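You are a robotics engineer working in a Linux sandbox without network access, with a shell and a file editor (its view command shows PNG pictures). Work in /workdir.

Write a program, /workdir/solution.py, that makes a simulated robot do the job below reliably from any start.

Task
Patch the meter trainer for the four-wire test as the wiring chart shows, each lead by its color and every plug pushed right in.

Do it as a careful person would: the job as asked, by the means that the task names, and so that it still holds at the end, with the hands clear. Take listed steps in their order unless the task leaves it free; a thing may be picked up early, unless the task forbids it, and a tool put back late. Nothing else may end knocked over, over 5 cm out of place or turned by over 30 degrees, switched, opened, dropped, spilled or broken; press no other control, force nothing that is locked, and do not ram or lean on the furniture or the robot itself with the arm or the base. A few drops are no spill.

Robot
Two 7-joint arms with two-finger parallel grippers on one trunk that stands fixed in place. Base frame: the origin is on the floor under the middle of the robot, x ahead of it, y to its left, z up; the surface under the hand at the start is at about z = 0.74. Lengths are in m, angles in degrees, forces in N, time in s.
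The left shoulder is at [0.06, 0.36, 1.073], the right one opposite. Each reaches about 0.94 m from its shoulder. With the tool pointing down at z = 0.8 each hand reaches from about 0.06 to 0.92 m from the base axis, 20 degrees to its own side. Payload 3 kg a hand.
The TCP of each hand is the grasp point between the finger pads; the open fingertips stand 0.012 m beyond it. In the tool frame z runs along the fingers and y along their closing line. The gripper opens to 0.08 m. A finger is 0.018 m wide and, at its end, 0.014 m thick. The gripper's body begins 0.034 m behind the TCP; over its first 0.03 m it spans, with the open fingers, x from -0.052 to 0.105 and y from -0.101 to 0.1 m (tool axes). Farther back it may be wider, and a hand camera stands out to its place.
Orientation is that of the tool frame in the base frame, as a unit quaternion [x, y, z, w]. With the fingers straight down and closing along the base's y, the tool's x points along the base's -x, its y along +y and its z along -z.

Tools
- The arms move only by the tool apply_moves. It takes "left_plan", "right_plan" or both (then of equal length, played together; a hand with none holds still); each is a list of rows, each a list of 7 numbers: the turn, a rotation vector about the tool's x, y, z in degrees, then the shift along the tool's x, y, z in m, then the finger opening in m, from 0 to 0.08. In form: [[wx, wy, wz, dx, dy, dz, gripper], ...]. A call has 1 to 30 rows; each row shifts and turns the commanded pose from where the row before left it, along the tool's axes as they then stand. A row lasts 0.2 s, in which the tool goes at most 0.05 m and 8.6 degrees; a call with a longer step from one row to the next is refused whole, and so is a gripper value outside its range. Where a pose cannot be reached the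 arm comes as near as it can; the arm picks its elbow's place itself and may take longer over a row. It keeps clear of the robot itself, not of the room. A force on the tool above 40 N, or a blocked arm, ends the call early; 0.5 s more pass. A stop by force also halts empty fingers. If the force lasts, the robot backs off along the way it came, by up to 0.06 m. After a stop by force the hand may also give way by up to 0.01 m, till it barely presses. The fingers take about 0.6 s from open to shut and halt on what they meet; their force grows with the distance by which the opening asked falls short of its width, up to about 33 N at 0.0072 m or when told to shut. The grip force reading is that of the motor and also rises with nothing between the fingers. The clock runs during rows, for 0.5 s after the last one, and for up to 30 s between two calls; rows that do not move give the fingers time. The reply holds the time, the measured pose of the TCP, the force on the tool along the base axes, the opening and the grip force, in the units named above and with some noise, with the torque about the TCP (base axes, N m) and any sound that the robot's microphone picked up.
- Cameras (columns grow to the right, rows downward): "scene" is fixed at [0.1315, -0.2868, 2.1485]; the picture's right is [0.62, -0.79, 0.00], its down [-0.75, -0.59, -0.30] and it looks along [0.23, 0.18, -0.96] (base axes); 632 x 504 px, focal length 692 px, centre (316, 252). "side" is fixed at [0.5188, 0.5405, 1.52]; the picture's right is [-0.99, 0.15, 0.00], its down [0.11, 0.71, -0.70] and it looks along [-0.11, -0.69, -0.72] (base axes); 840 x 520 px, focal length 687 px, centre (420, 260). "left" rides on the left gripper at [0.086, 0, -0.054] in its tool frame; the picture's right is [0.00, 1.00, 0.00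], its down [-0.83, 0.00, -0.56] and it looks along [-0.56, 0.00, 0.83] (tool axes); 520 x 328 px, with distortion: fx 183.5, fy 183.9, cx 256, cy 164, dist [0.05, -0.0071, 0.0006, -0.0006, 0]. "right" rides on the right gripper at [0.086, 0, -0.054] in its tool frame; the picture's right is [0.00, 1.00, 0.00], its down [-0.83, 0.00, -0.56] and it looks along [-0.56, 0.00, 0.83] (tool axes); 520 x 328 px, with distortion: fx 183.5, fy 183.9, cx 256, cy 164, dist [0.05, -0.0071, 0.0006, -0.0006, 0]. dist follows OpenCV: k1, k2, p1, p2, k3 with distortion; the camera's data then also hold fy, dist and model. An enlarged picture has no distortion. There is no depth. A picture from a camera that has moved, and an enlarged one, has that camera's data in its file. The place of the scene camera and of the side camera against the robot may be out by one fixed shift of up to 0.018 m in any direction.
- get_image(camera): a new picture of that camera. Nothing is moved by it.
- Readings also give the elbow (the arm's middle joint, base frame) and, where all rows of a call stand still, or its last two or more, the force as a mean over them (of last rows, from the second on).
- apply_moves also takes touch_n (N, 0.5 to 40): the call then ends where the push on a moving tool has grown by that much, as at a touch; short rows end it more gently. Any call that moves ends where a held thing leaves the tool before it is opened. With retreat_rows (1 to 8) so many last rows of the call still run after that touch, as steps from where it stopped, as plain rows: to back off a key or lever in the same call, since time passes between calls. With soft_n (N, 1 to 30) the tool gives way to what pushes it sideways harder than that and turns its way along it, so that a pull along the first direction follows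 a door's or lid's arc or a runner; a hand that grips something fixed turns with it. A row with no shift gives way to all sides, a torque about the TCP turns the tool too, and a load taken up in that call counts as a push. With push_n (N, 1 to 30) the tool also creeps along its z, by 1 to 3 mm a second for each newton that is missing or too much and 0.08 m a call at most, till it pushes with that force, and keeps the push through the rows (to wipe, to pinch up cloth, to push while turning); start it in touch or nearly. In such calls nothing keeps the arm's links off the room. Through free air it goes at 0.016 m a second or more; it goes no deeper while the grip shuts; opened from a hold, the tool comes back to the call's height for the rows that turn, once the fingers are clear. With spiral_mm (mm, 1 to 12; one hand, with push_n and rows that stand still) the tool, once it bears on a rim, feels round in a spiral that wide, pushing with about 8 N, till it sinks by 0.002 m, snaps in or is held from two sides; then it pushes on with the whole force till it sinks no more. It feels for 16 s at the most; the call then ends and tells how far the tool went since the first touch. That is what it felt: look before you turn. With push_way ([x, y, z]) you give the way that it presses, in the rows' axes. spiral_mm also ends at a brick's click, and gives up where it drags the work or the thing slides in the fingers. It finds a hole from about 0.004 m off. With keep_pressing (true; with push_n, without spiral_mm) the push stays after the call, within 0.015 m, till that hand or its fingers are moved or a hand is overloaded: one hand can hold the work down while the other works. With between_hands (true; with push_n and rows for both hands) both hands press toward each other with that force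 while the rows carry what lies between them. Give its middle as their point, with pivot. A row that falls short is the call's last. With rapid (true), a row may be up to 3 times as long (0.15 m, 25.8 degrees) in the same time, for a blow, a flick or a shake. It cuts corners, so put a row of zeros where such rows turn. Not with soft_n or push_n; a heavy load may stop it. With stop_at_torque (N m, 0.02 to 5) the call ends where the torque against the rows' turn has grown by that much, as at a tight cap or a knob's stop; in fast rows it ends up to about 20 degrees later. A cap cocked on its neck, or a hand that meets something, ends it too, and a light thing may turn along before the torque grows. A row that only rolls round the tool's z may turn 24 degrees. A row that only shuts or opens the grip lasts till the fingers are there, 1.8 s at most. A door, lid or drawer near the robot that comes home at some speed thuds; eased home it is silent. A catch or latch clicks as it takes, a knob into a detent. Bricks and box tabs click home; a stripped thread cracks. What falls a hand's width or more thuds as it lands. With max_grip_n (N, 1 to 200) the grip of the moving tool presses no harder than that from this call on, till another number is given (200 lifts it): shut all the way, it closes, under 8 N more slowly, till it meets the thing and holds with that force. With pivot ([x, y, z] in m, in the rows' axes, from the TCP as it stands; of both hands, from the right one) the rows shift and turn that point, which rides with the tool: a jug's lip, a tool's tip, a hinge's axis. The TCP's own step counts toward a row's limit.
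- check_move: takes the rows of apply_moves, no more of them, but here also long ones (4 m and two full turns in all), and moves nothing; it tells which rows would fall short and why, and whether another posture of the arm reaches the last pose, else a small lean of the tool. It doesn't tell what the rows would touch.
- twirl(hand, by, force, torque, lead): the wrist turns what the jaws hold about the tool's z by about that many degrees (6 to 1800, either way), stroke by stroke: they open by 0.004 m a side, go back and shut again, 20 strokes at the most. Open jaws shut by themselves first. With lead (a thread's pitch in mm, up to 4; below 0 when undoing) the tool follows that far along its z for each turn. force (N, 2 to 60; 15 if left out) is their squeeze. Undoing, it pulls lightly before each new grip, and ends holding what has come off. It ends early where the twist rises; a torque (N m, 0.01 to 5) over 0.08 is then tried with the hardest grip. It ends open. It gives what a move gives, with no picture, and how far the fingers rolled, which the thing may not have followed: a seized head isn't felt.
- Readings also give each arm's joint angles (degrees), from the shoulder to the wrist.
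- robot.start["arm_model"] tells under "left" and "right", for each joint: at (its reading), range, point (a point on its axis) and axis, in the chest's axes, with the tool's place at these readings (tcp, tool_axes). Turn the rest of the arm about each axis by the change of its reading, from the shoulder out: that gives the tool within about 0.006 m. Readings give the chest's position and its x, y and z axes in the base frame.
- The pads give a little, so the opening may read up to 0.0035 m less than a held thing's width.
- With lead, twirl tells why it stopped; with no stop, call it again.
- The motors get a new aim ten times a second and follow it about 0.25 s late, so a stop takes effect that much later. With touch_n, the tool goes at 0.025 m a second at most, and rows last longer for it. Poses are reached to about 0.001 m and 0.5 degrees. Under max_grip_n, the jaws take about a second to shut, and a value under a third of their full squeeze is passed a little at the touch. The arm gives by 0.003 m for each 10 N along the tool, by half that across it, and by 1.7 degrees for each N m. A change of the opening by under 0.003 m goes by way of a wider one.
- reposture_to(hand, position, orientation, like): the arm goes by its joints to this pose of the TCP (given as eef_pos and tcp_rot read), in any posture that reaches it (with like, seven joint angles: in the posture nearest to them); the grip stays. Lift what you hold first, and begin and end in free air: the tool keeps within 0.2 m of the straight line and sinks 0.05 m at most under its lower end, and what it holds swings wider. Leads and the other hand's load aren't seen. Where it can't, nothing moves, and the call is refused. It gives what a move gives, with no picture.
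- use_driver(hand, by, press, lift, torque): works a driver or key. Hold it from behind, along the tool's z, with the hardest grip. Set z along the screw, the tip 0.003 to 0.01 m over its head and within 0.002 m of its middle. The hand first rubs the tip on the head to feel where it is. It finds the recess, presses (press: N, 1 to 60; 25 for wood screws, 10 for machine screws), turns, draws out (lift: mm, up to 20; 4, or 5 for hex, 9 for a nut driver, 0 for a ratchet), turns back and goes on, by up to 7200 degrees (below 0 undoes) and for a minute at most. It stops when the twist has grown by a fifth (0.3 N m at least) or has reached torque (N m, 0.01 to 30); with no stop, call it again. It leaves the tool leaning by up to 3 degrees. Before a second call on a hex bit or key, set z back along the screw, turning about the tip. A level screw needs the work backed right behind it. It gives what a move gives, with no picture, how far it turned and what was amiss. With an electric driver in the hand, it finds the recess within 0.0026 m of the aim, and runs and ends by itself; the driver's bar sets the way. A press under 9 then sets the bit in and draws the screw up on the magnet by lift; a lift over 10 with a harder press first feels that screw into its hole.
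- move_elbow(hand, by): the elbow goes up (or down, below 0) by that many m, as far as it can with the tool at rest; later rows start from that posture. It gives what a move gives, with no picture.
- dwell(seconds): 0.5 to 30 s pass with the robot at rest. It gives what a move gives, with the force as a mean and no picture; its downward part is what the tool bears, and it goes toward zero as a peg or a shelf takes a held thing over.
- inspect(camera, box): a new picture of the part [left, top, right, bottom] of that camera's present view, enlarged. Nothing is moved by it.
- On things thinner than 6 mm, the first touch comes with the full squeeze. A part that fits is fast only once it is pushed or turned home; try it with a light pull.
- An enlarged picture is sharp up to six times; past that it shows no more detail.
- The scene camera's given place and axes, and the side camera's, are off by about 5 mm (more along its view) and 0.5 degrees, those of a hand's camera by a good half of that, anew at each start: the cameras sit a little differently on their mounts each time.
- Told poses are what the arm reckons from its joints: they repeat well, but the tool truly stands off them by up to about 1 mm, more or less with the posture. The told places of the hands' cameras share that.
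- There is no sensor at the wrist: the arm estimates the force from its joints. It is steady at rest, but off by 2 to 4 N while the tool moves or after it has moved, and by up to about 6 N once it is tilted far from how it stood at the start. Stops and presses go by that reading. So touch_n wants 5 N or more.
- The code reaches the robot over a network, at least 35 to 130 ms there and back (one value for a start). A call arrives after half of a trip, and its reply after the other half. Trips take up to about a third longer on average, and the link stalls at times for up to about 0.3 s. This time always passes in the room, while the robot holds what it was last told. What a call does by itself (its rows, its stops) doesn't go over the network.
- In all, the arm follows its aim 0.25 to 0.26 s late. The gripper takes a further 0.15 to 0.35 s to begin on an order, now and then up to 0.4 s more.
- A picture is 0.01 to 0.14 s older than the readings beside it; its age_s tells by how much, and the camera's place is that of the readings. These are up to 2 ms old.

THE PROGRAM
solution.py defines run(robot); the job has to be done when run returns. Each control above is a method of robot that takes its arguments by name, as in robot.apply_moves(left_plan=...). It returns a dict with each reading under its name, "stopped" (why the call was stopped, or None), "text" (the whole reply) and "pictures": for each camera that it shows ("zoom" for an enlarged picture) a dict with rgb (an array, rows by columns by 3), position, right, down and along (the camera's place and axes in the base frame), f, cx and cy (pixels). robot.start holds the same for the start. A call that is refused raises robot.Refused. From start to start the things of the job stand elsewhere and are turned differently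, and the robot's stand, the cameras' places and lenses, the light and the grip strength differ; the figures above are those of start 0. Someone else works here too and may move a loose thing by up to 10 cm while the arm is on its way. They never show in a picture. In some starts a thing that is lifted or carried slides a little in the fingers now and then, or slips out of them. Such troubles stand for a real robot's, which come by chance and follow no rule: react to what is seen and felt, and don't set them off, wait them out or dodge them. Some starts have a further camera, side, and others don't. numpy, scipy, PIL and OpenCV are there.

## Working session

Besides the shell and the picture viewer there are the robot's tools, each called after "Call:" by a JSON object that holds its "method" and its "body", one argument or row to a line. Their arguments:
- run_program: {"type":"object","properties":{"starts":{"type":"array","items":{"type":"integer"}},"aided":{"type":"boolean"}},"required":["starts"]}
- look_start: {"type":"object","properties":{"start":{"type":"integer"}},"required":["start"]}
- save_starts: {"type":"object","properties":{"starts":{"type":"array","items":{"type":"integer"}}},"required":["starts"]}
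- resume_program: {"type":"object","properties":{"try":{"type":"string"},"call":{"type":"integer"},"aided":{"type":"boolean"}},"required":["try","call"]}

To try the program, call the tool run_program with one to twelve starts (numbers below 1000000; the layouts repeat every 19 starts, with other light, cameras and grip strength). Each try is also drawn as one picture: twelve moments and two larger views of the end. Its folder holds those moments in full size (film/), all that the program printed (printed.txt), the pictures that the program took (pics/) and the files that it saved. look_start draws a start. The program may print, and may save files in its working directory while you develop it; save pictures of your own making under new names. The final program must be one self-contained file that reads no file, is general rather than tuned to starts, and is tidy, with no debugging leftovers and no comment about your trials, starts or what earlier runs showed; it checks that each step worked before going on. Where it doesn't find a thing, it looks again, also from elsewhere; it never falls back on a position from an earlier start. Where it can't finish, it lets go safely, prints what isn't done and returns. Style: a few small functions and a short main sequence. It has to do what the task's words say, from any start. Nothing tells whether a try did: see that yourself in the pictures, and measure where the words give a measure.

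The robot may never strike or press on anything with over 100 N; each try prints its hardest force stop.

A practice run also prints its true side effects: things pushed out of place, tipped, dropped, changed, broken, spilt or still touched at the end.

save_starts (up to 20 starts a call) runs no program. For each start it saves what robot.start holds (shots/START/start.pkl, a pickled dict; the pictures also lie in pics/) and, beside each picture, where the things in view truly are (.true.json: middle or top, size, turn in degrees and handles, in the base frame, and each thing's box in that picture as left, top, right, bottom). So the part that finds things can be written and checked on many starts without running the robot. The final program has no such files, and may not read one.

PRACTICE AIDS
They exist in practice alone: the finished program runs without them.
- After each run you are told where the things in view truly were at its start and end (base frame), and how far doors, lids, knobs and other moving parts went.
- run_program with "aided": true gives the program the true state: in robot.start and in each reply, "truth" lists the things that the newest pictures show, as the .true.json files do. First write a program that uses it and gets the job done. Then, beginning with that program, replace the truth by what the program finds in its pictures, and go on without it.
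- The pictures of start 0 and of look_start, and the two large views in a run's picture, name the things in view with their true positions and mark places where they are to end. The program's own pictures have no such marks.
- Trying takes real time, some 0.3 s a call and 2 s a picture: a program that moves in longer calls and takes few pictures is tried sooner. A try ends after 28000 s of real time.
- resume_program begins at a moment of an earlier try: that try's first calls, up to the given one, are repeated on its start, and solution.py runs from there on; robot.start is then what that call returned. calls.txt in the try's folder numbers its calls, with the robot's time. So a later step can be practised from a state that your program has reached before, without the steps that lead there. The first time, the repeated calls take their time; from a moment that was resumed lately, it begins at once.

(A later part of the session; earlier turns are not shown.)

```bash
cd /workdir && cat rig.py dbg.py build.sh pr.sh dig.py
```

```text
# ---------------------------------------------------------------- the arms

class Arm:
    """One arm with its gripper and camera."""

    def __init__(self, robot, hand):
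        self.robot, self.hand, self.side = robot, hand, HANDS[hand]
        self.reading = robot.start
        self.aim, self.opening = self.pose(), 0.08
        self.mount = inv(View(robot.start["pictures"][hand]).told) @ self.aim
        self.seat = np.zeros(6)

    def read(self, name):
        return self.reading[f"{self.hand}_{name}"]

    def pose(self):
        pose = frame(*self.read("eef_pos"))
        pose[:3, :3] = Rot.from_quat(self.read("tcp_rot")).as_matrix()
        return pose

    def rows(self, goals, steps):
        """Rows that lead in straight lines through the goals, with one step length for all or one for each."""
        rows, start = [], self.aim
        for goal, step in zip(goals, np.broadcast_to(steps, len(goals))):
            turn = Rot.from_matrix(start[:3, :3].T @ goal[:3, :3]).as_rotvec(degrees=True)
            shift = start[:3, :3].T @ (goal[:3, 3] - start[:3, 3])
            count = int(max(np.linalg.norm(shift) / step, np.linalg.norm(turn) / (175 * step))) + 1
            for i in range(count):
                along = Rot.from_rotvec(-turn * i / count, degrees=True).apply(shift / count)
                rows.append([*map(float, turn / count), *map(float, along), self.opening])
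            start = goal
        return rows

    def play(self, rows, **options):
        self.reading = self.robot.apply_moves(**{self.hand + "_plan": rows}, **options)
        self.aim = self.pose()
        return not self.reading["stopped"]

    def move(self, *goals, step=0.049, **options):
        """Go through the goals; tells whether the last one was reached."""
        rows = self.rows(goals, step)
        done = all(self.play(rows[i:i + 30], **options) for i in range(0, len(rows), 30))
        off = inv(goals[-1]) @ self.aim
        return done and np.linalg.norm(off[:3, 3]) < 0.005 and Rot.from_matrix(off[:3, :3]).magnitude() < np.radians(3)

    def reaches(self, *goals):
        return "fall short" not in self.robot.check_move(**{self.hand + "_plan": self.rows(goals, 10)})["text"]

    def straighten(self):
        """Bring the elbow back on top, high over the table."""
        goal = tool(0.45, 0.3 * self.side, 1.0)
        self.move(up(self.aim, max(0, 0.95 - self.aim[2, 3])), goal)
        try:
            self.reading = self.robot.reposture_to(hand=self.hand, position=goal[:3, 3].tolist(), orientation=[0, 1, 0, 0],
                                                   like=self.robot.start[self.hand + "_joint angles"])
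        except self.robot.Refused:
            return False
        self.aim = self.pose()
        return True

    def grip(self, opening, **options):
        self.opening = opening
        return self.play([[0, 0, 0, 0, 0, 0, opening]] * 2, **options)

    def look(self, points=None):
        """A new view, enlarged to take in just the points if some are given."""
        if points is None:
            return View(self.robot.get_image(camera=self.hand)["pictures"][self.hand], self.seat)
        view = View(self.robot.start["pictures"][self.hand])
        view.told = self.pose() @ inv(self.mount)
        size = view.rgb.shape[1::-1]
        pixels = view.reseat(self.seat).pixels(points)
        low = np.clip(pixels.min(0), 0, np.subtract(size, 40))
        high = np.clip(pixels.max(0), low + 40, size)
        reply = self.robot.inspect(camera=self.hand, box=[int(v) for v in (*low, *high)])
        return View(reply["pictures"]["zoom"], self.seat)

    def calibrate(self):
        view = self.look(place(self.pose(), box((-0.016, 0.016), (-0.06, 0.06), (-0.012, 0.018))))
        self.seat, share = seat_camera(view.pic, self.mount, self.read("width"))
        return share


# ---- debugging aids (not part of the final program)
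import pickle as _pk, time as _time
LOG = []
_out = open('dbg.txt', 'w') if __name__ != 'solution' and __name__ != '__main__' else None
_print = print
def print(*a):
    _print(*a, file=_out, flush=True)
def fmt(T):
    p = np.degrees(np.arcsin(np.clip(T[2, 0], -1, 1)))
    return "(%.4f %.4f %.4f y%.1f p%.1f)" % (*T[:3, 3], heading(T), p)
class Spy:
    def __init__(self, robot):
        self._r = robot; self.start = robot.start; self.Refused = robot.Refused; self.truth = []; self.n = 0
    def __getattr__(self, name):
        f = getattr(self._r, name)
        def call(**k):
            r = f(**k); self.n += 1
            if r.get("truth"):
                t = r["truth"]; self.truth = t["things"] if isinstance(t, dict) else t
            if name in ("get_image", "inspect"):
                LOG.append((self.n, k, next(iter(r["pictures"].values())), r.get("truth")))
            elif name == "check_move":
                "fall short" in r["text"] and print("   #%d check: %s" % (self.n, r["text"][:300].replace("\n", " | ")))
            else:
                h = k.get("hand") or ("left" if "left_plan" in k else "right")
                extra = [l for l in r["text"].split("\n") if not l.startswith(("left", "right", "chest", "time"))]
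                opts = {a: b for a, b in k.items() if "plan" not in a and a != "push_way"}
                print("   #%d t%.0f %s %s %s F%s w%s J%s %s %s" % (self.n, r["time"], name[:5], h[0], r[h + "_eef_pos"], r[h + "_contact_force"], r[h + "_width"],
                      np.round(r[h + "_joint angles"]).astype(int).tolist(), opts or "", " | ".join(extra)[:260]))
            return r
        return call
    def true_plug(self, colour, near):
        T = [t for t in self.truth if t["name"] == colour + " banana plug"]
        if not T: return None
        t = min(T, key=lambda t: np.linalg.norm(np.array(t["centre"]) - near))
        return t["centre"], (t["yaw"] + 270) % 360 - 180, t["tilt"]
def save_log():
    _pk.dump(LOG, open("log.pkl", "wb"))
#!/bin/bash
cd /workdir; cat core.py rig.py dbg.py main.py > solution.py; python3 -c "import solution"
#!/bin/bash
# pr.sh run [width] [from] [to]: compact print
d=/workdir/runs/$1
sed 's/stops so far: [0-9]*, the hardest at [0-9]* N//; s/stopped in row \([0-9]*\).*changed by as much.*/TOUCH\1/; s/; the commanded pose.*//; s/ apply / /; s/ p-\?0.0)/)/g' $d/dbg.txt | sed "s/head pan, tilt: \[[^]]*\]//" | ( [ -n "$J" ] && cat || sed 's/ J\[[^]]*\]//' ) | awk -v a="${3:-0}" -v b="${4:-99999}" '{ if (match($0,/#[0-9]+/)) n=substr($0,RSTART+1,RLENGTH-1)+0; if (n>=a && n<=b) print }' | cut -c1-${2:-170}
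import sys,re
# dig.py run... : one line per attempt
for run in sys.argv[1:]:
    print('==',run); cur=None; n=0
    def flush():
        cur and print(' '.join(cur)[:230])
    for l in open(f'/workdir/runs/{run}/dbg.txt'):
        m=re.match(r'\s+#(\d+)',l)
        if m:
            n=int(m.group(1))
            if cur is None: continue
            if 'check:' in l: cur.append('~'); continue
            if 'repos' in l: cur.append('REP'); continue
            if 'changed by as much' in l and 'snap' not in l: cur.append('T%s'%re.search(r"touch_n': (\d+)",l).group(1))
            elif 'left the' in l or 'slipped' in l or 'lost' in l: cur.append('LOST')
            elif 'stopped' in l and 'snap' not in l: cur.append('STOP#%d'%n)
            if 'snap' in l: cur.append('snap')
            if 'thud' in l: cur.append('thud')
            w=float(re.search(r' w([\d.e-]+)',l).group(1))
            if 0.0015<w<0.0195 and abs(w-lw)>0.0012: cur.append('w%.1f'%(1000*w))
            lw=w
            continue
        t=l.split()
        if t[0]=='panel': print(l.strip()); continue
        if t[0]=='-----':
            flush(); cur=['#%d'%n,t[2][:3],t[4],'(%s)'%t[-1],t[8]]; lw=0
        elif cur is None: continue
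        elif t[0]=='plug': cur.append('fit%s'%t[7])
        elif t[0]=='landing': cur.append('L'+re.sub(r'\s+',',',l[l.index('[')+1:l.index(']')].strip()).replace('0.0','.0'))
        elif t[0]=='held': cur.append('held[%.1f %.1f %s]%s'%(1000*float(t[1][1:]),1000*float(t[3]),t[5][:-1],t[6]))
        elif t[0]=='depth': cur.append('d'+t[1])
        elif t[0]=='seat': cur.append('seat%.1f/%s'%(-1000*float(t[3][1:]),t[8]))
        elif t[0]=='cable': cur.append('cable'+t[1]+'/'+t[2])
        elif t[0]=='draw': cur.append('DRAW')
        elif t[0]=='DONE': cur.append('OK')
        elif t[0]=='CHECK': flush(); cur=['#%d CHECK'%n]
        elif t[0]=='END': flush(); cur=None; print(l.strip())
    flush()
```

```bash
cd /workdir && cat main.py
```

```text
# ---------------------------------------------------------------- where the arms go

GRIP = tool(-0.007, 0, 0.0133, TILT)
LIFT = frame(-0.02, 0, 0.035)
FLUSH, HANG = 0.0012, 0.425
HANGLOG = True  # DBG
COLOUR_OF = {name: colour for colour, names in CHART.items() for name in names}


def jack_of(panel, name):
    return panel @ frame(y=-JACKS[name][0])


def table_of(panel):
    """The panel's pose, lowered to the axis of a plug that lies on the table."""
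    return panel @ frame(z=PLUG_HALF - JACK_HEIGHT)


def hover(panel, point):
    """The tool pose from which the camera looks straight down on a point."""
    return frame(*point, heading(panel)) @ tool(0.045, 0, 0.16, -10)


def rise(arm, height=0.92):
    if arm.aim[2, 3] < height - 0.01:
        arm.move(up(arm.aim, height - arm.aim[2, 3]))


def park(arm):
    if arm.aim[1, 3] * arm.side < 0.53:
        rise(arm)
        arm.move(tool(0.45, 0.55 * arm.side, 1.0))


def call_up(arms, *path):
    """An arm that can go along the path, with the other one out of its way; None if neither can."""
    def spans(arm):
        return [np.hypot(pose[0, 3] - 0.06, pose[1, 3] - 0.36 * arm.side) for pose in path]

    def strain(arm):
        cramped = max(0.58 - span for span, pose in zip(spans(arm), path) if pose[2, 3] < 0.85) if min(p[2, 3] for p in path) < 0.85 else 0
        return max(0, cramped) + max(0, max(spans(arm)) - 0.75) + 0.03 * (arm.aim[1, 3] * arm.side > 0.53)

    for arm in sorted((arm for arm in arms if max(spans(arm)) < 0.95), key=strain):
        park(arms[arm is arms[0]])
        if arm.reaches(*path) or arm.straighten() and arm.reaches(*path):
            return arm
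    return None


def aloft(panel, below, height):
    """A plug's pose at that height over the table, nosed down where the arm would otherwise fold too far."""
    x, y = below[:2, 3]
    return frame(x, y, TABLE_Z + height, heading(panel), np.interp(x, (0.45, 0.65), (-30, 0)))


def carry_path(panel, start, jack, room):
    """Poses of a plug from its start to just in front of the jack, each with the step length on the way to it.

    Given a free spot, the whole lead is first lifted clear of the others and its far plug is laid there without a swing.
    """
    if room is None:
        stops = [(start, 0.11, 0.035), (jack @ frame(-0.1), 0.11, 0.035)]
    else:
        drop = room @ frame(0.09)
        stops = [(start, 0.15, 0.035), (start, HANG - 0.06, 0.03), (start, HANG + 0.06, 0.008), (drop, HANG + 0.06, 0.01),
                 (drop, HANG - 0.005, 0.01), (room @ frame(-0.03), HANG - 0.1, 0.015), (jack @ frame(-0.14), 0.16, 0.03)]
    return [(start, 0.015), *((aloft(panel, below, height), step) for below, height, step in stops),
            (jack @ frame(-0.06, 0, 0.02), 0.035), (jack @ frame(-PIN_TIP - 0.02, 0, -0.016), 0.02)]


def carry(arm, panel, start, name, room):
    """Take the held plug to the named jack and put it in; tells whether it went in."""
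    poses, steps = zip(*carry_path(panel, start, jack_of(panel, name), room))
    if room is not None and HANGLOG:  # DBG
        print("room", fmt(room))  # DBG
        for a, b in ((0, 4), (4, 5), (5, 6), (6, 7), (7, 8)):  # DBG
            arm.move(*(pose @ GRIP for pose in poses[a:b]), step=steps[a:b])  # DBG
            arm.robot.get_image(camera="scene"); arm.robot.get_image(camera="side")  # DBG
            print("hang", b, fmt(arm.aim @ inv(GRIP)), [(t["centre"], t["tilt"]) for t in SPY.truth if t["name"] == COLOUR_OF[name] + " banana plug" and t["centre"][2] < arm.aim[2, 3] - 0.05])  # DBG
        poses, steps = poses[8:], steps[8:]  # DBG
    return arm.move(*(pose @ GRIP for pose in poses), step=steps) and insert(arm, COLOUR_OF[name], jack_of(panel, name))


# ---------------------------------------------------------------- choosing the next plug

def look_at_jacks(arms, panel, jack, width):
    """A close view, from above and in front, of the panel to that width on either side of the jack."""
    pose = hover(panel, place(jack, (-0.08, 0, 0)))
    arm = call_up(arms, pose) or arms[0]
    rise(arm)
    arm.move(pose)
    return arm.look(place(jack, box((-0.05, 0.02), (-width, width), (0,))))


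def find_panel(arms):
    """Calibrate the hand cameras and find the panel; None if it is not seen."""
    for x, y, z in ((0.43, 0.22, 0.97), (0.5, 0.18, 1.0), (0.38, 0.3, 1.02)):
        views = []
        for arm in arms:
            arm.move(tool(x, y * arm.side, z, 20))
            arm.calibrate()
            views.append(arm.look())
        panel, score = spot_panel(views)
        panel, share = fit_panel(views, panel, [0.01, 0.01, 1e-5, 2], (3, 2))
        print("panel", fmt(panel), round(float(score), 2), round(share, 2))  # DBG
        if score > 0.2 and share > 0.4:
            views = [look_at_jacks(arms, panel, panel @ frame(y=y), 0.12) for y in (-0.09, -0.39)]
            panel, share = fit_panel(views, panel, [0.005, 0.005, 1e-5, 1], (20, 10, 5, 3))
            print("panel", fmt(panel), round(share, 2))  # DBG
            if share > 0.5:
                return panel
    return None


def survey(arms, panel, shift):
    """Two enlarged views that take in the table in front of the panel."""
    arm = min(arms, key=lambda a: a.aim[1, 3] * a.side)
    table = table_of(panel)
    park(arms[arm is arms[0]])
    rise(arm)
    arm.move(table @ tool(-0.13, 0.06 * arm.side - 0.25 + shift, 0.3, -22))
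    return [arm.look(place(table, box((-0.32, 0), ys, (0,)))) for ys in ((0.18, -0.3), (-0.26, -0.74))]


def failures_at(failures, plug):
    return sum(np.linalg.norm((plug - other)[:3, 3]) < 0.012 for other in failures)


def loose_plugs(views, panel, filled, failures):
    """Colours and rough poses of the plugs that are not in yet: those clearly seen, or else the likeliest."""
    found = []
    for colour, names in CHART.items():
        missing = len(set(names) - filled)
        if missing:
            for view, name in itertools.product(views, filled.intersection(names)):
                view.erase(colour, place(jack_of(panel, name), box((-0.04, 0), (-0.008, 0.008), (-0.007, 0.007))))
            seen = spot_plugs(views, colour, table_of(panel), (-0.32, -0.015), (-0.72, 0.16), 0.0015)
            seen = [(score - 0.08 * failures_at(failures, plug), colour, plug) for score, plug in seen]
            found += sorted(seen, key=lambda c: -c[0])[:missing]
    print("loose", " ".join("%s%.2f@%.0f/%.0f/%.0f" % (c[:3], s, *(-100 * (inv(panel) @ p)[1::-1, 3]), heading(p)) for s, c, p in found))  # DBG
    best = max((score for score, _, _ in found), default=0)
    return [(colour, plug) for score, colour, plug in found if score >= min(1.0, best)]


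def choose(panel, plugs, filled, failures):
    """The colour and pose of the next plug: to finish a lead, or to begin the order that buries the fewest plugs."""
    def trouble(plug, jacks):
        x, y = (inv(panel) @ plug)[:2, 3]
        buried = sum(np.interp(-x, (0.05, 0.08, 0.22), (4, 2, 0.5)) * np.exp(-((y + JACKS[name][0]) / 0.028) ** 2) for name in jacks)
        return buried + 3 * failures_at(failures, plug) + abs(heading(inv(panel) @ plug)) / 60

    def blocked(plug):
        return 6 * sum(other is not plug and (np.abs(inv(plug) @ other)[:2, 3] < (0.035, 0.028)).all() for _, other in plugs)

    def plan(order):
        jacks, total, picks = set(filled), 0, []
        for colour in order:
            costs = [(trouble(plug, jacks) + (0 if picks else blocked(plug)), plug) for c, plug in plugs if c == colour]
            cost, plug = min(costs, key=lambda c: c[0])
            total += cost + 0.2 * sum(c for c, _ in costs)
            picks.append((colour, plug))
            jacks.update(CHART[colour])
        return total, picks[0]

    colours = {colour for colour, _ in plugs}
    begun = {colour for colour in colours if filled.intersection(CHART[colour])}
    return min(map(plan, itertools.permutations(sorted(begun or colours))), key=lambda p: p[0])[1]


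def assign(views, panel, colour, filled):
    """The jack for the next plug of that lead, and a free spot near the jack that is filled last."""
    names = [name for name in CHART[colour] if name not in filled]
    others = [c for c in CHART if c != colour or len(names) == 1]
    middle = np.mean([JACKS[name][0] for name in CHART[colour]])
    rooms = [spot_room(views, others, table_of(panel), -middle - 0.08 * np.sign(JACKS[name][0] - middle)) for name in names]
    room = min(rooms, key=lambda room: room[0])[1]
    return max(names, key=lambda name: abs(JACKS[name][0] + (inv(panel) @ room)[1, 3])), room


# ---------------------------------------------------------------- handling a plug

def measure(view, colour, rough):
    """The exact pose of the plug that lies near the rough one; None if there is no plug."""
    spots = [plug for _, plug in spot_plugs([view], colour, rough, (-0.02, 0.02), (-0.02, 0.02), 0.001)[:2]]
    guesses = [plug @ frame(shift, yaw=turn) for plug in (*spots, rough)
               for shift, turn in ((0, 0), (-0.006, 0), (0.006, 0), (-0.007, 180))]
    plug, share = max((fit_plug(view, colour, guess, [0.005, 0.005, 0.001, 10, 2], (8, 5, 3, 3)) for guess in guesses),
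                      key=lambda fit: fit[1])
    print("plug", colour, fmt(plug), round(share, 2), SPY.true_plug(colour, plug[:3, 3]))  # DBG
    return plug if share > 0.42 else None


def squared_up(panel, plug):
    """The plug's pose, turned no further from the panel's axis than leaves room for the hand."""
    local = inv(panel) @ plug
    limit = np.degrees(np.arcsin(np.clip((-local[0, 3] - 0.01) / 0.12, 0, 1)))
    return table_of(panel) @ frame(*local[:2, 3], 0, np.clip(heading(local), -limit, limit))


def landing(view, plug, cell=0.001):
    """A sideways shift to where the shut fingers come down clear of cables, and whether any lies right by the plug."""
    grid = grid_of(plug @ frame(z=0.012), (-0.029, 0.007), (-0.07, 0.07), cell)
    y = place(inv(plug), grid)[..., 1]
    taken = clutter([view], grid) * (np.abs(y) > 0.01)
    shift = min(np.arange(-0.045, 0.046, 0.005), key=lambda dy: taken[np.abs(y - dy) < 0.018].mean() + 1.5 * abs(dy))
    print("landing [%d/%d]" % (round(1000 * shift), 100 * taken[np.abs(y) < 0.016].mean()))  # DBG
    return frame(y=shift), taken[np.abs(y) < 0.016].mean() > 0.015


def pick(arm, plug, opening, shift, crowded):
    """Come down shut beside the plug, brush across to it, and grip it; tells whether it is held."""
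    arm.opening = 0.0
    grasp, beside = plug @ GRIP, plug @ shift @ GRIP
    if not arm.move(up(beside, 0.13), up(beside, 0.045)):
        return False
    if not arm.move(up(beside, 0.013), up(grasp, 0.013), step=0.008, touch_n=10):
        return False
    arm.grip(opening)
    arm.move(grasp, step=0.004, touch_n=8)
    if arm.aim[2, 3] < grasp[2, 3] + 0.002:
        arm.grip(0.0)
        if 0.009 < arm.read("width") < (0.0128 if crowded else 0.016):
            return True
    arm.grip(opening)
    return False


def push_in(arm, jack, hold):
    """Push the held plug along the jack's axis; how deep its pin then is."""
    arm.move(jack @ frame(0.008 - PLUG_FRONT) @ hold, step=0.004, touch_n=22)
    print("depth", round(1000 * ((inv(jack) @ arm.aim @ inv(hold))[0, 3] + PIN_TIP), 1))  # DBG
    if "snap" not in arm.reading["text"]:
        arm.play([[0] * 7] * 2, push_n=25, spiral_mm=4, push_way=hold[0, :3].tolist())
        print("depth", round(1000 * ((inv(jack) @ arm.aim @ inv(hold))[0, 3] + PIN_TIP), 1))  # DBG
    return (inv(jack) @ arm.aim @ inv(hold))[0, 3] + PIN_TIP


def insert(arm, colour, jack):
    """Line the held plug up with the jack by sight and push it in; tells whether it went in."""
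    for _ in range(2):
        view = arm.look(place(jack, box((0,), (-0.04, 0.04), (-0.05, 0.02))))
        tcp = view.told @ arm.mount
        held, share = fit_plug(view, colour, tcp @ inv(GRIP), [0.001, 0.0005, 0.001, 1, 2], (10, 5, 3), [BODY])
        seen, score = spot_jack(view, jack)
        print("held", fmt(inv(tcp @ inv(GRIP)) @ held), round(share, 2), "prior", fmt(tcp @ inv(GRIP)), SPY.true_plug(colour, held[:3, 3]), "jack", fmt(inv(jack) @ seen), round(float(score), 2))  # DBG
        if arm.read("width") < 0.008 or share < 0.15:
            return False
        target, hold = seen if score > 0.6 else jack, inv(held) @ tcp if share > 0.4 else GRIP
        if not arm.move(target @ frame(-PIN_TIP - 0.005) @ hold, step=0.005, touch_n=12):
            return False
        if push_in(arm, target, hold) > 0.005:
            return True
        arm.move(arm.aim @ inv(hold) @ frame(-0.015) @ hold, jack @ frame(-PIN_TIP - 0.02, 0, -0.016) @ GRIP, step=0.02)
    return False


def let_go(arm):
    arm.grip(0.022)
    arm.move(arm.aim @ frame(z=-0.04))
    rise(arm)


def put_down(arm, room):
    """Lay whatever the hand still holds on the free spot, and go clear of it."""
    if arm.read("width") > 0.002:
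        arm.move(arm.aim @ frame(z=-0.06), up(room @ GRIP, 0.12), up(room @ frame(0.02) @ GRIP, 0.04), step=0.035)
        arm.move(up(room @ GRIP, 0.003), step=0.008, touch_n=8)
    let_go(arm)
    arm.straighten()


def draw_out(arms, panel, colour, plug, room, length):
    """Take the cable behind a plug that cannot be gripped, and lay the plug on the free spot."""
    table = table_of(panel)
    near = place(plug, (-length, 0, -0.003))
    arm = call_up(arms, hover(panel, near))
    if arm is None:
        return
    arm.move(hover(panel, near))
    cable = spot_cable(arm.look(near + box((-0.09, 0.09), (-0.11, 0.11), (0,))), colour, table, near)
    if cable is None:
        return
    way = (plug - cable)[:2, 3]
    length, lead = np.linalg.norm(way), frame(*cable[:3, 3], np.degrees(np.arctan2(way[1], way[0])))
    turn = heading(inv(panel) @ lead)
    goal = room @ frame(0, 0, -0.003, turn - np.clip(turn, -100, 100)) @ frame(-length)
    grasp = inv(lead) @ cable @ tool(z=0.0098)
    lift = [lead @ frame(length * (1 - np.cos(a)), 0, length * np.sin(a) + 0.02) @ grasp for a in (0.3, 0.8)]
    across = [pose @ frame(length / 2, 0, length + 0.06) @ grasp for pose in (lead, goal @ frame(0.03))]
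    lay = [goal @ frame(length * (1 - np.cos(a)) + 0.03, 0, length * np.sin(a)) @ grasp for a in (0.8, 0.3)] + [up(goal @ grasp, 0.004)]
    start = lead @ grasp
    print("draw", fmt(cable), "->", fmt(goal), round(length, 3))  # DBG
    arm = call_up(arms, up(start, 0.12), start, *lift, *across, *lay)
    if arm is None:
        return
    arm.opening = 0.0
    arm.move(up(start, 0.12), up(start, 0.012))
    arm.grip(0.02)
    arm.move(start, step=0.003, touch_n=10)
    arm.grip(0.0)
    if arm.read("width") > 0.0015:
        arm.move(*lift, *across, *lay, step=0.025)
    arm.grip(0.022)
    rise(arm)


def plug_in(arms, panel, rough, name, room, first):
    """Pick up the plug that lies near `rough` and put it into the named jack; tells whether it went in."""
    colour, jack = COLOUR_OF[name], jack_of(panel, name)
    plug = squared_up(panel, rough)
    path = [plug, *(pose for pose, _ in carry_path(panel, plug @ LIFT, jack, room if first else None)), jack @ frame(-PLUG_FRONT)]
    arm = call_up(arms, hover(panel, rough[:3, 3]), up(plug @ GRIP, 0.13), *(pose @ GRIP for pose in path))
    if arm is None or not arm.move(hover(panel, rough[:3, 3])):
        return False
    view = arm.look(place(rough, box((-0.075, 0.04), (-0.065, 0.065), (0.012,))))
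    lying = measure(view, colour, rough)
    if lying is None:
        return False
    plug = squared_up(panel, lying)
    askew = abs(heading(inv(plug) @ lying))
    if askew > 35:
        return False
    if not pick(arm, plug, 0.02 + 0.04 * np.sin(np.radians(askew)), *landing(view, plug)):
        let_go(arm)
        return False
    if carry(arm, panel, plug @ LIFT, name, room if first else None):
        let_go(arm)
        return True
    put_down(arm, room)
    return False


def standoff(arms, panel, name):
    """How far the plug in the named jack stands out from its seat; None if there is no plug of the right colour."""
    view = look_at_jacks(arms, panel, jack_of(panel, name), 0.075)
    seat = jack_of(fit_panel([view], panel, [0.002, 0.002, 1e-5, 0.01], (10, 5, 3))[0], name) @ frame(-PLUG_FRONT)
    fits = [fit_plug(view, COLOUR_OF[name], seat @ frame(-out), [0.003, 0.0005, 0.0003, 1, 1], (6, 3, 2)) for out in (0, 0.005, 0.01)]
    plug, share = max(fits, key=lambda fit: fit[1])
    print("seat", name, fmt(inv(seat) @ plug), round(share, 2), "ref", fmt(inv(jack_of(panel, name)) @ seat), SPY.true_plug(COLOUR_OF[name], seat[:3, 3]))  # DBG
    return -(inv(seat) @ plug)[0, 3] if share > 0.3 else None


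def press_home(arms, jack, out):
    """Grip a plug that stands out from its seat by that much, and push it in."""
    grasp = jack @ frame(-PLUG_FRONT - out - 0.001) @ GRIP
    arm = call_up(arms, up(grasp, 0.12), grasp @ frame(z=-0.04), grasp)
    if arm is not None:
        arm.opening = 0.022
        arm.move(up(grasp, 0.12), grasp @ frame(z=-0.04))
        arm.move(grasp, step=0.008, touch_n=8)
        arm.grip(0.0)
        push_in(arm, jack, GRIP)
        let_go(arm)


def check(arms, panel, name):
    """The standoff of the plug in the named jack, after pushing it home if need be; None if the jack has no such plug."""
    out = standoff(arms, panel, name)
    for _ in range(2):
        if out is not None and out > FLUSH:
            press_home(arms, jack_of(panel, name), out)
            out = standoff(arms, panel, name)
    return out


# ---------------------------------------------------------------- the job

def attempt(arms, panel, filled, failures):
    """Work on the next loose plug; tells whether that filled a jack."""
    views = survey(arms, panel, 0.06 * (len(failures) % 3 - 1) * bool(failures))
    plugs = loose_plugs(views, panel, filled, failures)
    if not plugs:
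        failures.append(panel)
        return False
    colour, plug = choose(panel, plugs, filled, failures)
    name, room = assign(views, panel, colour, filled)
    tries = failures_at(failures, plug)
    print("-----", len(failures), colour, name, fmt(plug), tries)  # DBG
    if tries % 2:
        draw_out(arms, panel, colour, plug, room, 0.06 + 0.04 * (tries // 2 % 3))
    elif plug_in(arms, panel, plug, name, room, filled.isdisjoint(CHART[colour])) and check(arms, panel, name) is not None:
        filled.add(name)
        print("DONE", name)  # DBG
        return True
    failures.append(plug)
    return False


def patch(arms, panel):
    """Fill the jacks, and look them all over whenever the work seems done or stuck; returns those that are right."""
    filled, failures = set(), []
    for _ in range(5):
        setbacks = 0
        while len(filled) < len(COLOUR_OF) and setbacks < 6:
            setbacks += not attempt(arms, panel, filled, failures)
        print("CHECK")  # DBG
        gaps = {name: check(arms, panel, name) for name in JACKS if name in COLOUR_OF}
        filled = {name for name, gap in gaps.items() if gap is not None}
        right = {name for name in filled if gaps[name] <= FLUSH}
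        if len(right) == len(COLOUR_OF):
            break
    return right


def run(robot):
    global SPY  # DBG
    SPY = robot = Spy(robot)  # DBG
    arms = [Arm(robot, hand) for hand in HANDS]
    panel = find_panel(arms)
    done = set() if panel is None else patch(arms, panel)
    for arm in arms:
        park(arm)
    for name in sorted(set(COLOUR_OF) - done):
        print(f"Not done: no {COLOUR_OF[name]} plug is right in {name}.")
    print("END", len(done))  # DBG
    save_log()  # DBG
```

```bash
cd /workdir && python3 dig.py 020_start48 020_start38; ./pr.sh 020_start48 220 0 45; cat show.py
```

```text
== 020_start48
panel (0.7175 0.1208 0.7795 y-0.0 p0.0) 1.12 0.79
panel (0.7162 0.1214 0.7795 y-0.2 p0.0) 0.83
#15 bla I- (0) y29.8 fit0.8 L0/0 w11.4 held[0.9 1.5 p5.4]0.38 T22 d1.3 d3.2 held[0.6 -1.2 p1.5]0.33 T22 d6.8 d7.8 seat12.7/0.17
#58 bla I- (0) y49.8 fit0.68 L-10/7 w11.6 held[0.6 -0.3 p0.6]0.29 T22 d13.1 snap d15.4 seat0.3/0.62 OK
#96 bla - (0) y59.8 fit0.8 L-10/2 w11.2 held[0.5 0.4 p2.2]0.42 snap d13.6 seat0.0/0.53 OK
#117 red + (0) y19.8 fit0.79 L0/0 w11.2 held[0.9 0.2 p2.0]0.54 snap d13.8 seat0.1/0.62 OK
#155 red A (0) y-50.2 fit0.78 L0/0 w11.2 held[1.5 1.0 p-2.2]0.54 snap d13.5 seat0.2/0.61 OK
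#176 blu S+ (0) y29.8 fit0.79 L0/0 w11.4 held[1.9 -0.5 p1.0]0.62 snap d14.9 seat0.4/0.7 OK
#213 blu V (0) y-40.2 fit0.78 L0/0 w11.2 held[2.5 0.9 p-1.3]0.75 snap d15.3 seat0.5/0.73 OK
#234 gre S- (0) y-40.2 fit0.79 L10/5 T8
#248 gre S- (0) y-70.2 fit0.77 L-10/16 w13.2
#263 gre S- (1) y-30.2 cable1.0/0.039 DRAW w2.8
#277 gre S- (0) y-10.2 fit0.72 L0/0 w11.4 held[0.4 0.3 p-0.5]0.29 snap d13.8 seat-0.4/0.75 OK
#314 gre COM (0) y-40.2 fit0.78 L0/0 w11.2 held[2.0 0.1 p-0.3]0.67 snap d17.3 seat-0.4/0.73 OK
#335 yel I+ (0) y-30.2 ~ REP ~ fit0.79 L0/0 w11.2 held[0.7 0.1 p1.3]0.35 T22 d-0.2 d1.4 held[0.6 -0.9 p1.6]0.42 T22 d3.0 d5.8 seat7.2/0.17
#384 yel I+ (0) y-0.2 fit0.75 L0/0 w11.4 held[0.5 -0.4 p-0.3]0.27 snap d13.0 seat-0.4/0.73 OK
#421 yel COM (0) y-0.2 fit0.76 L0/0 w11.2 held[2.1 0.7 p-2.2]0.71 snap d15.4 seat-0.3/0.72 OK
#440 CHECK seat0.3/0.49 seat0.1/0.61 seat0.1/0.61 seat-0.2/0.7 seat-0.5/0.75 seat0.5/0.62 seat0.4/0.73 seat-0.3/0.75 seat0.6/0.74 seat-0.4/0.74
END 10
== 020_start38
panel (0.5653 0.1204 0.7795 y-0.0 p0.0) 1.09 0.83
panel (0.5652 0.1202 0.7795 y-0.0 p0.0) 0.63
#15 red + (0) y-0.0 fit0.79 L0/0 w11.0 held[1.9 -0.2 p-0.8]0.69 snap d15.2 seat0.1/0.65 OK
#53 red A (0) y-20.0 fit0.78 L0/0 w11.0 held[1.4 0.3 p-0.6]0.75 snap d15.5 seat0.1/0.65 OK
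#74 blu S+ (0) y30.0 ~ REP ~ fit0.78 L0/0 w11.0 held[1.8 0.2 p-0.5]0.71 snap d15.1 seat0.4/0.72 OK
#116 blu V (0) y-30.0 ~ REP ~ fit0.78 L0/0 w11.0 held[2.4 0.6 p-0.9]0.81 snap d15.1 seat0.5/0.73 OK
#143 gre S- (0) y30.0 fit0.78 L0/0 w11.0 held[2.4 -0.6 p-0.5]0.73 snap d16.4 seat-0.4/0.75 OK
#180 gre COM (0) y-20.0 ~ REP ~ fit0.78 L0/0
#197 gre COM (1) y-20.0 cable1.0/0.003 DRAW ~ REP ~ w1.8
#218 gre COM (0) y-10.0 fit0.78 L0/0 w11.0 held[1.9 -0.3 p-0.3]0.81 snap d16.2 seat-0.4/0.75 OK
#239 bla - (0) y10.0 fit0.83 L0/0 w11.0 held[0.9 -0.3 p-0.2]0.4 snap d13.6 seat0.0/0.59 OK
#277 bla I- (0) y-40.0 fit0.81 L0/0 w11.0 held[0.5 0.3 p1.4]0.44 snap d13.8 seat-0.2/0.66 OK
#298 yel I+ (0) y10.0 fit0.78 L0/0 w11.0 held[1.0 -0.3 p0.1]0.6 snap d14.8 seat-0.4/0.74 OK
#336 yel COM (0) y60.0 fit0.78 L0/0 w11.0 held[1.8 -0.2 p-2.6]0.48 snap d14.2 seat0.2/0.65 OK
#356 CHECK seat0.1/0.62 seat0.0/0.64 seat-0.0/0.64 seat-0.2/0.73 seat-0.2/0.69 seat-0.1/0.6 seat0.4/0.72 seat-0.3/0.73 seat0.4/0.75 seat-0.3/0.75
END 10
   #1 t2 l [0.4311, 0.2196, 0.9699] F[0.3, -0.2, 1.4] w0.08  
   #4 t4 r [0.4293, -0.2206, 0.9704] F[-1.1, -0.4, 0.7] w0.08  
panel (0.7175 0.1208 0.7795 y-0.0) 1.12 0.79
   #7 t8 r [0.4525, -0.5499, 0.9992] F[-0.6, -1.2, -0.5] w0.08  
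   #9 t10 l [0.6811, 0.0313, 0.9407] F[-0.2, 1.1, 1.7] w0.08  
   #11 t14 l [0.4496, 0.5485, 0.9991] F[0.2, 1.2, 2.8] w0.08  
   #13 t18 r [0.6824, -0.2697, 0.9388] F[-1.0, -0.7, -0.6] w0.08  
panel (0.7162 0.1214 0.7795 y-0.2) 0.83
   #15 t19 r [0.5857, -0.1892, 1.046] F[-0.1, -2.9, -1.5] w0.08  
loose bla1.31@15/10/30 bla1.27@10/12/30 red1.31@37/9/20 red1.31@43/7/20 yel1.31@3/10/-30 yel1.31@-2/7/-30 blu1.31@52/8/30 blu1.31@56/4/30 gre1.29@25/10/20 gre1.27@20/12/20
----- 0 black RESISTOR I- (0.6173 -0.0273 0.7460 y29.8) 0
   #19 t23 r [0.6611, -0.027, 0.9054] F[-1.4, -2.2, -1.1] w0.08  
plug black (0.6206 -0.0258 0.7454 y28.6 p-0.1) 0.8 ([0.62, -0.026, 0.746], 28.0, 90)
landing [0/0]
   #21 t27 r [0.6151, -0.0275, 0.8035] F[-1.0, -0.7, 0.7] w0.0  
   #22 t29 r [0.6149, -0.0298, 0.772] F[0.2, -1.2, 0.0] w0.0 {'touch_n': 10} 
   #23 t31 r [0.6148, -0.0299, 0.772] F[0.0, -1.0, 0.0] w0.02  
   #24 t32 r [0.6146, -0.0288, 0.7594] F[-0.2, 0.2, 1.2] w0.02 {'touch_n': 8} 
   #25 t34 r [0.6148, -0.0288, 0.7597] F[-0.5, -0.3, 0.6] w0.0114  
room (0.6139 0.0157 0.7460 y-0.2)
   #26 t40 r [0.5958, -0.0353, 1.2231] F[-0.2, -1.0, -0.2] w0.0112  
   #27 t41 r [0.5955, -0.0352, 1.2388] F[-0.3, -0.6, -0.4] w0.0112  
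hang 4 (0.6009 -0.0352 1.2248 y-0.3 p-6.8) [([0.546, -0.014, 0.819], 4)]
   #30 t44 r [0.6965, 0.0154, 1.238] F[0.1, -0.4, 1.9] w0.0112  
hang 5 (0.7035 0.0154 1.2247 y-0.2 p-0.1) [([0.59, -0.001, 0.818], 7)]
   #33 t47 r [0.6969, 0.0158, 1.1729] F[-0.3, -0.7, 2.1] w0.0112  
hang 6 (0.7040 0.0158 1.1596 y-0.1 p0.3) [([0.612, 0.011, 0.766], 13)]
   #36 t50 r [0.5784, 0.0161, 1.08] F[-0.1, -0.9, 2.0] w0.0112  
hang 7 (0.5830 0.0161 1.0657 y-0.2 p-10.1) [([0.589, 0.008, 0.754], 62)]
   #39 t52 r [0.5722, -0.1723, 0.915] F[1.2, -1.0, 2.1] w0.0112  
hang 8 (0.5765 -0.1724 0.9006 y-0.1 p-11.1) [([0.586, 0.005, 0.749], 83)]
   #42 t54 r [0.6615, -0.1714, 0.7771] F[0.4, 0.3, 1.0] w0.0112  
held (0.0009 0.0001 0.0015 y0.2 p5.4) 0.38 prior (0.6681 -0.1715 0.7643 y-0.4 p-0.1) ([0.668, -0.171, 0.764], 0.0, 99) jack (0.0000 0.0008 0.0016 y-0.0) 0.91
   #44 t56 r [0.6768, -0.171, 0.7941] F[0.2, -0.4, 0.7] w0.0112 {'touch_n': 12} 
   #45 t58 r [0.6828, -0.1706, 0.7927] F[-0.3, 0.8, 1.7] w0.0112 {'touch_n': 22} TOUCH6
depth 1.3
import pickle,cv2,numpy as np,sys
# show.py out cols scale run:n,n,n run:n...
out,cols,sc=sys.argv[1],int(sys.argv[2]),float(sys.argv[3]); ims=[]
for a in sys.argv[4:]:
    run,ns=a.split(':'); L=pickle.load(open(f'/workdir/runs/{run}/log.pkl','rb'))
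    for n in map(int,ns.split(',')):
        m,k,p,t=min(L,key=lambda e:(abs(e[0]-n),e[0]))
        im=np.ascontiguousarray(p['rgb'][::-1,::-1,::-1]); im=cv2.copyMakeBorder(im,0,max(0,330-im.shape[0]),0,max(0,522-im.shape[1]),0)[:330,:522].copy()
        im=cv2.resize(im,None,fx=sc,fy=sc,interpolation=cv2.INTER_AREA if sc<1 else cv2.INTER_CUBIC)
        cv2.putText(im,f"{run.split('start')[1]}#{m}",(3,14),0,0.5,(0,255,255),1); ims.append(im)
while len(ims)%cols: ims.append(ims[0]*0)
cv2.imwrite(out,np.vstack([np.hstack(ims[k:k+cols]) for k in range(0,len(ims),cols)]))
```

```bash
cd /workdir && ./pr.sh 020_start48 250 42 60; ./pr.sh 020_start48 250 362 384;  python3 show.py tmp/a.png 3 1.0 020_start48:43,48,87,367,372,412; ./pr.sh 020_start38 250 180 197
```

```text
   #42 t54 r [0.6615, -0.1714, 0.7771] F[0.4, 0.3, 1.0] w0.0112  
held (0.0009 0.0001 0.0015 y0.2 p5.4) 0.38 prior (0.6681 -0.1715 0.7643 y-0.4 p-0.1) ([0.668, -0.171, 0.764], 0.0, 99) jack (0.0000 0.0008 0.0016 y-0.0) 0.91
   #44 t56 r [0.6768, -0.171, 0.7941] F[0.2, -0.4, 0.7] w0.0112 {'touch_n': 12} 
   #45 t58 r [0.6828, -0.1706, 0.7927] F[-0.3, 0.8, 1.7] w0.0112 {'touch_n': 22} TOUCH6
depth 1.3
   #46 t75 r [0.6847, -0.1713, 0.7944] F[-8.7, 2.4, 0.5] w0.0112 {'push_n': 25, 'spiral_mm': 4} the right tool went since the first touch: [0.0002, -0.0006, 0.0008]
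depth 3.2
   #47 t76 r [0.6645, -0.1738, 0.7771] F[1.5, -0.1, 1.1] w0.0112  
held (0.0006 0.0000 -0.0012 y-0.2 p1.5) 0.33 prior (0.6711 -0.1742 0.7645 y-0.4 p0.6) ([0.669, -0.174, 0.765], 0.0, 106) jack (0.0000 0.0008 0.0012 y-0.0) 0.9
   #49 t78 r [0.6774, -0.1714, 0.7942] F[0.3, 0.7, -0.1] w0.0112 {'touch_n': 12} 
   #50 t80 r [0.6883, -0.1707, 0.7924] F[1.3, 0.1, 2.0] w0.0112 {'touch_n': 22} TOUCH7
depth 6.8
   #51 t97 r [0.6893, -0.1705, 0.7934] F[-7.1, 0.4, -0.3] w0.0112 {'push_n': 25, 'spiral_mm': 4} the right tool went since the first touch: [0.0002, 0.0004, -0.0004]
depth 7.8
   #52 t99 r [0.6891, -0.1709, 0.7936] F[1.0, -1.1, 1.4] w0.0224  
   #53 t100 r [0.6719, -0.1702, 0.83] F[1.3, -0.7, 0.8] w0.0224  
   #54 t101 r [0.6716, -0.1709, 0.92] F[0.7, -0.6, 1.4] w0.0224  
   #56 t103 r [0.6803, -0.1716, 0.9404] F[-2.5, -0.1, -1.3] w0.0224  
seat RESISTOR I- (-0.0127 0.0003 0.0000 y0.2 p-0.1) 0.17 ref (-0.0125 0.0010 -0.0000 y0.0) ([0.684, -0.169, 0.748], 5.0, 82)
   #58 t104 r [0.5854, -0.1878, 1.0454] F[-1.5, -1.2, -1.4] w0.0224  
loose bla1.28@13/12/50 bla1.01@29/4/170 red1.31@37/9/20 red1.31@43/7/20 yel1.31@3/10/-30 yel1.31@-2/7/-30 blu1.31@52/8/30 blu1.31@56/4/30 gre1.31@26/10/-70 gre1.26@22/9/-40
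----- 1 black RESISTOR I- (0.5919 -0.0047 0.7460 y49.8) 0
   #364 t519 l [0.5714, -0.1284, 0.9146] F[1.4, 0.1, -0.1] w0.0112  
hang 8 (0.5757 -0.1285 0.9002 y-0.1 p-11.0) [([0.635, 0.01, 0.753], 64)]
   #367 t521 l [0.6614, -0.1266, 0.7765] F[-0.1, -1.2, -0.7] w0.0112  
held (0.0007 -0.0002 0.0001 y0.4 p1.3) 0.35 prior (0.6682 -0.1266 0.7632 y-0.0 p-0.2) ([0.67, -0.126, 0.764], 0.0, 101) jack (0.0000 0.0006 0.0010 y-0.0) 0.88
   #369 t523 l [0.6772, -0.1269, 0.7939] F[0.8, -1.5, -1.5] w0.0112 {'touch_n': 12} 
   #370 t524 l [0.6814, -0.1278, 0.7925] F[-0.7, 1.4, -0.8] w0.0112 {'touch_n': 22} TOUCH5
depth -0.2
   #371 t542 l [0.683, -0.129, 0.7943] F[-6.7, 2.7, 0.1] w0.0112 {'push_n': 25, 'spiral_mm': 4} the left tool went since the first touch: [0.0002, -0.0008, 0.0007]
depth 1.4
   #372 t543 l [0.6651, -0.1277, 0.7777] F[1.8, 1.5, -1.1] w0.0112  
held (0.0006 -0.0001 -0.0009 y0.4 p1.6) 0.42 prior (0.6723 -0.1278 0.7647 y-0.2) ([0.671, -0.127, 0.766], 0.0, 108) jack (0.0000 0.0004 0.0014 y-0.0) 0.9
   #374 t545 l [0.6763, -0.1268, 0.7954] F[-0.1, -0.6, 0.2] w0.0112 {'touch_n': 12} 
   #375 t546 l [0.6844, -0.1272, 0.7937] F[-0.3, 1.2, -0.8] w0.011 {'touch_n': 22} TOUCH6
depth 3.0
   #376 t564 l [0.6871, -0.13, 0.7957] F[-7.8, 2.1, 1.8] w0.011 {'push_n': 25, 'spiral_mm': 4} the left tool went since the first touch: [0.0, -0.0021, 0.001]
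depth 5.8
   #377 t566 l [0.6869, -0.1303, 0.7958] F[1.0, -0.1, -0.2] w0.0222  
   #378 t566 l [0.6707, -0.1281, 0.8302] F[0.3, -0.7, -0.9] w0.0222  
   #379 t568 l [0.6701, -0.1288, 0.9195] F[0.4, 0.7, -0.6] w0.0222  
   #380 t571 l [0.4493, 0.5491, 0.9995] F[0.1, 0.1, 2.1] w0.0222  
   #382 t574 r [0.6823, -0.1287, 0.9379] F[-1.9, -1.6, -1.2] w0.0224  
seat RESISTOR I+ (-0.0072 0.0001 -0.0000 y0.0 p0.1) 0.17 ref (-0.0134 0.0022 -0.0000 y-0.0) ([0.676, -0.127, 0.746], 179.0, 90)
   #384 t576 r [0.5844, -0.1293, 1.0456] F[-1.6, -2.2, -1.2] w0.0224  
loose yel1.31@11/8/30 yel1.31@25/4/-0
----- 5 yellow RESISTOR I+ (0.6741 -0.1265 0.7460 y-0.2) 0
   #180 t249 r [0.436, -0.1907, 1.0461] F[-0.1, 1.0, 0.0] w0.022  
loose bla1.29@18/14/10 bla1.26@12/15/10 yel1.31@-1/13/10 yel1.31@5/12/10 gre1.31@48/11/-20
----- 0 green VOLTMETER COM (0.4591 -0.3618 0.7460 y-20.0) 0
   #183 t253 r [0.4496, -0.5493, 1.0006] F[-0.9, -0.2, 1.4] w0.022  
   #184 check: left hand would fall short: row 1, 2, 6, 7, 8, 9 (row 1: the arm is stretched; short by 0.071 m and 1.0 degrees; no clear posture reaches the last pose from here)
   #185 t255 l [0.4497, 0.299, 0.9997] F[-0.7, 0.5, -0.1] w0.022  
   #186 t256 repos l [0.4499, 0.2995, 0.9997] F[-1.1, 1.1, 0.1] w0.022 {'hand': 'left', 'position': [0.45, 0.3, 1.0], 'orientation': [0, 1, 0, 0], 'like': [-8.2, -5.1, 42.8, 126.9, 4.2, 57.0, 32.2]} 
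   #187 check: left hand would fall short: row 1, 2, 6, 7, 8, 9 (row 1: the arm is stretched; short by 0.07 m and 1.0 degrees; no clear posture reaches the last pose from here)
   #188 t259 l [0.4498, 0.5497, 0.9998] F[-1.8, -0.3, 0.1] w0.022  
   #190 t261 r [0.504, -0.3624, 0.9046] F[-0.2, -0.1, 0.1] w0.022  
plug green (0.4620 -0.3639 0.7456 y-24.2 p-0.2) 0.78 ([0.462, -0.365, 0.746], 156.0, 90)
landing [0/0]
   #192 t264 r [0.4559, -0.3609, 0.8048] F[-0.4, 1.0, 1.4] w0.0  
   #193 t266 r [0.4564, -0.361, 0.7947] F[-0.4, -1.4, 1.9] w0.0 {'touch_n': 10} 
   #194 t267 r [0.4568, -0.3608, 0.7947] F[0.5, -1.6, 2.2] w0.022  
   #195 t268 r [0.4379, -0.3524, 0.8298] F[0.8, 0.4, 0.0] w0.022  
   #196 t269 r [0.439, -0.3526, 0.9195] F[0.5, -0.4, 1.1] w0.022  
   #197 t271 r [0.4347, -0.1896, 1.0448] F[-0.3, -1.4, -0.5] w0.022  
loose bla1.28@18/14/10 bla1.17@12/15/10 yel1.31@-1/13/10 yel1.31@5/12/10 gre1.23@48/11/-20
----- 1 green VOLTMETER COM (0.4591 -0.3618 0.7460 y-20.0) 1
```

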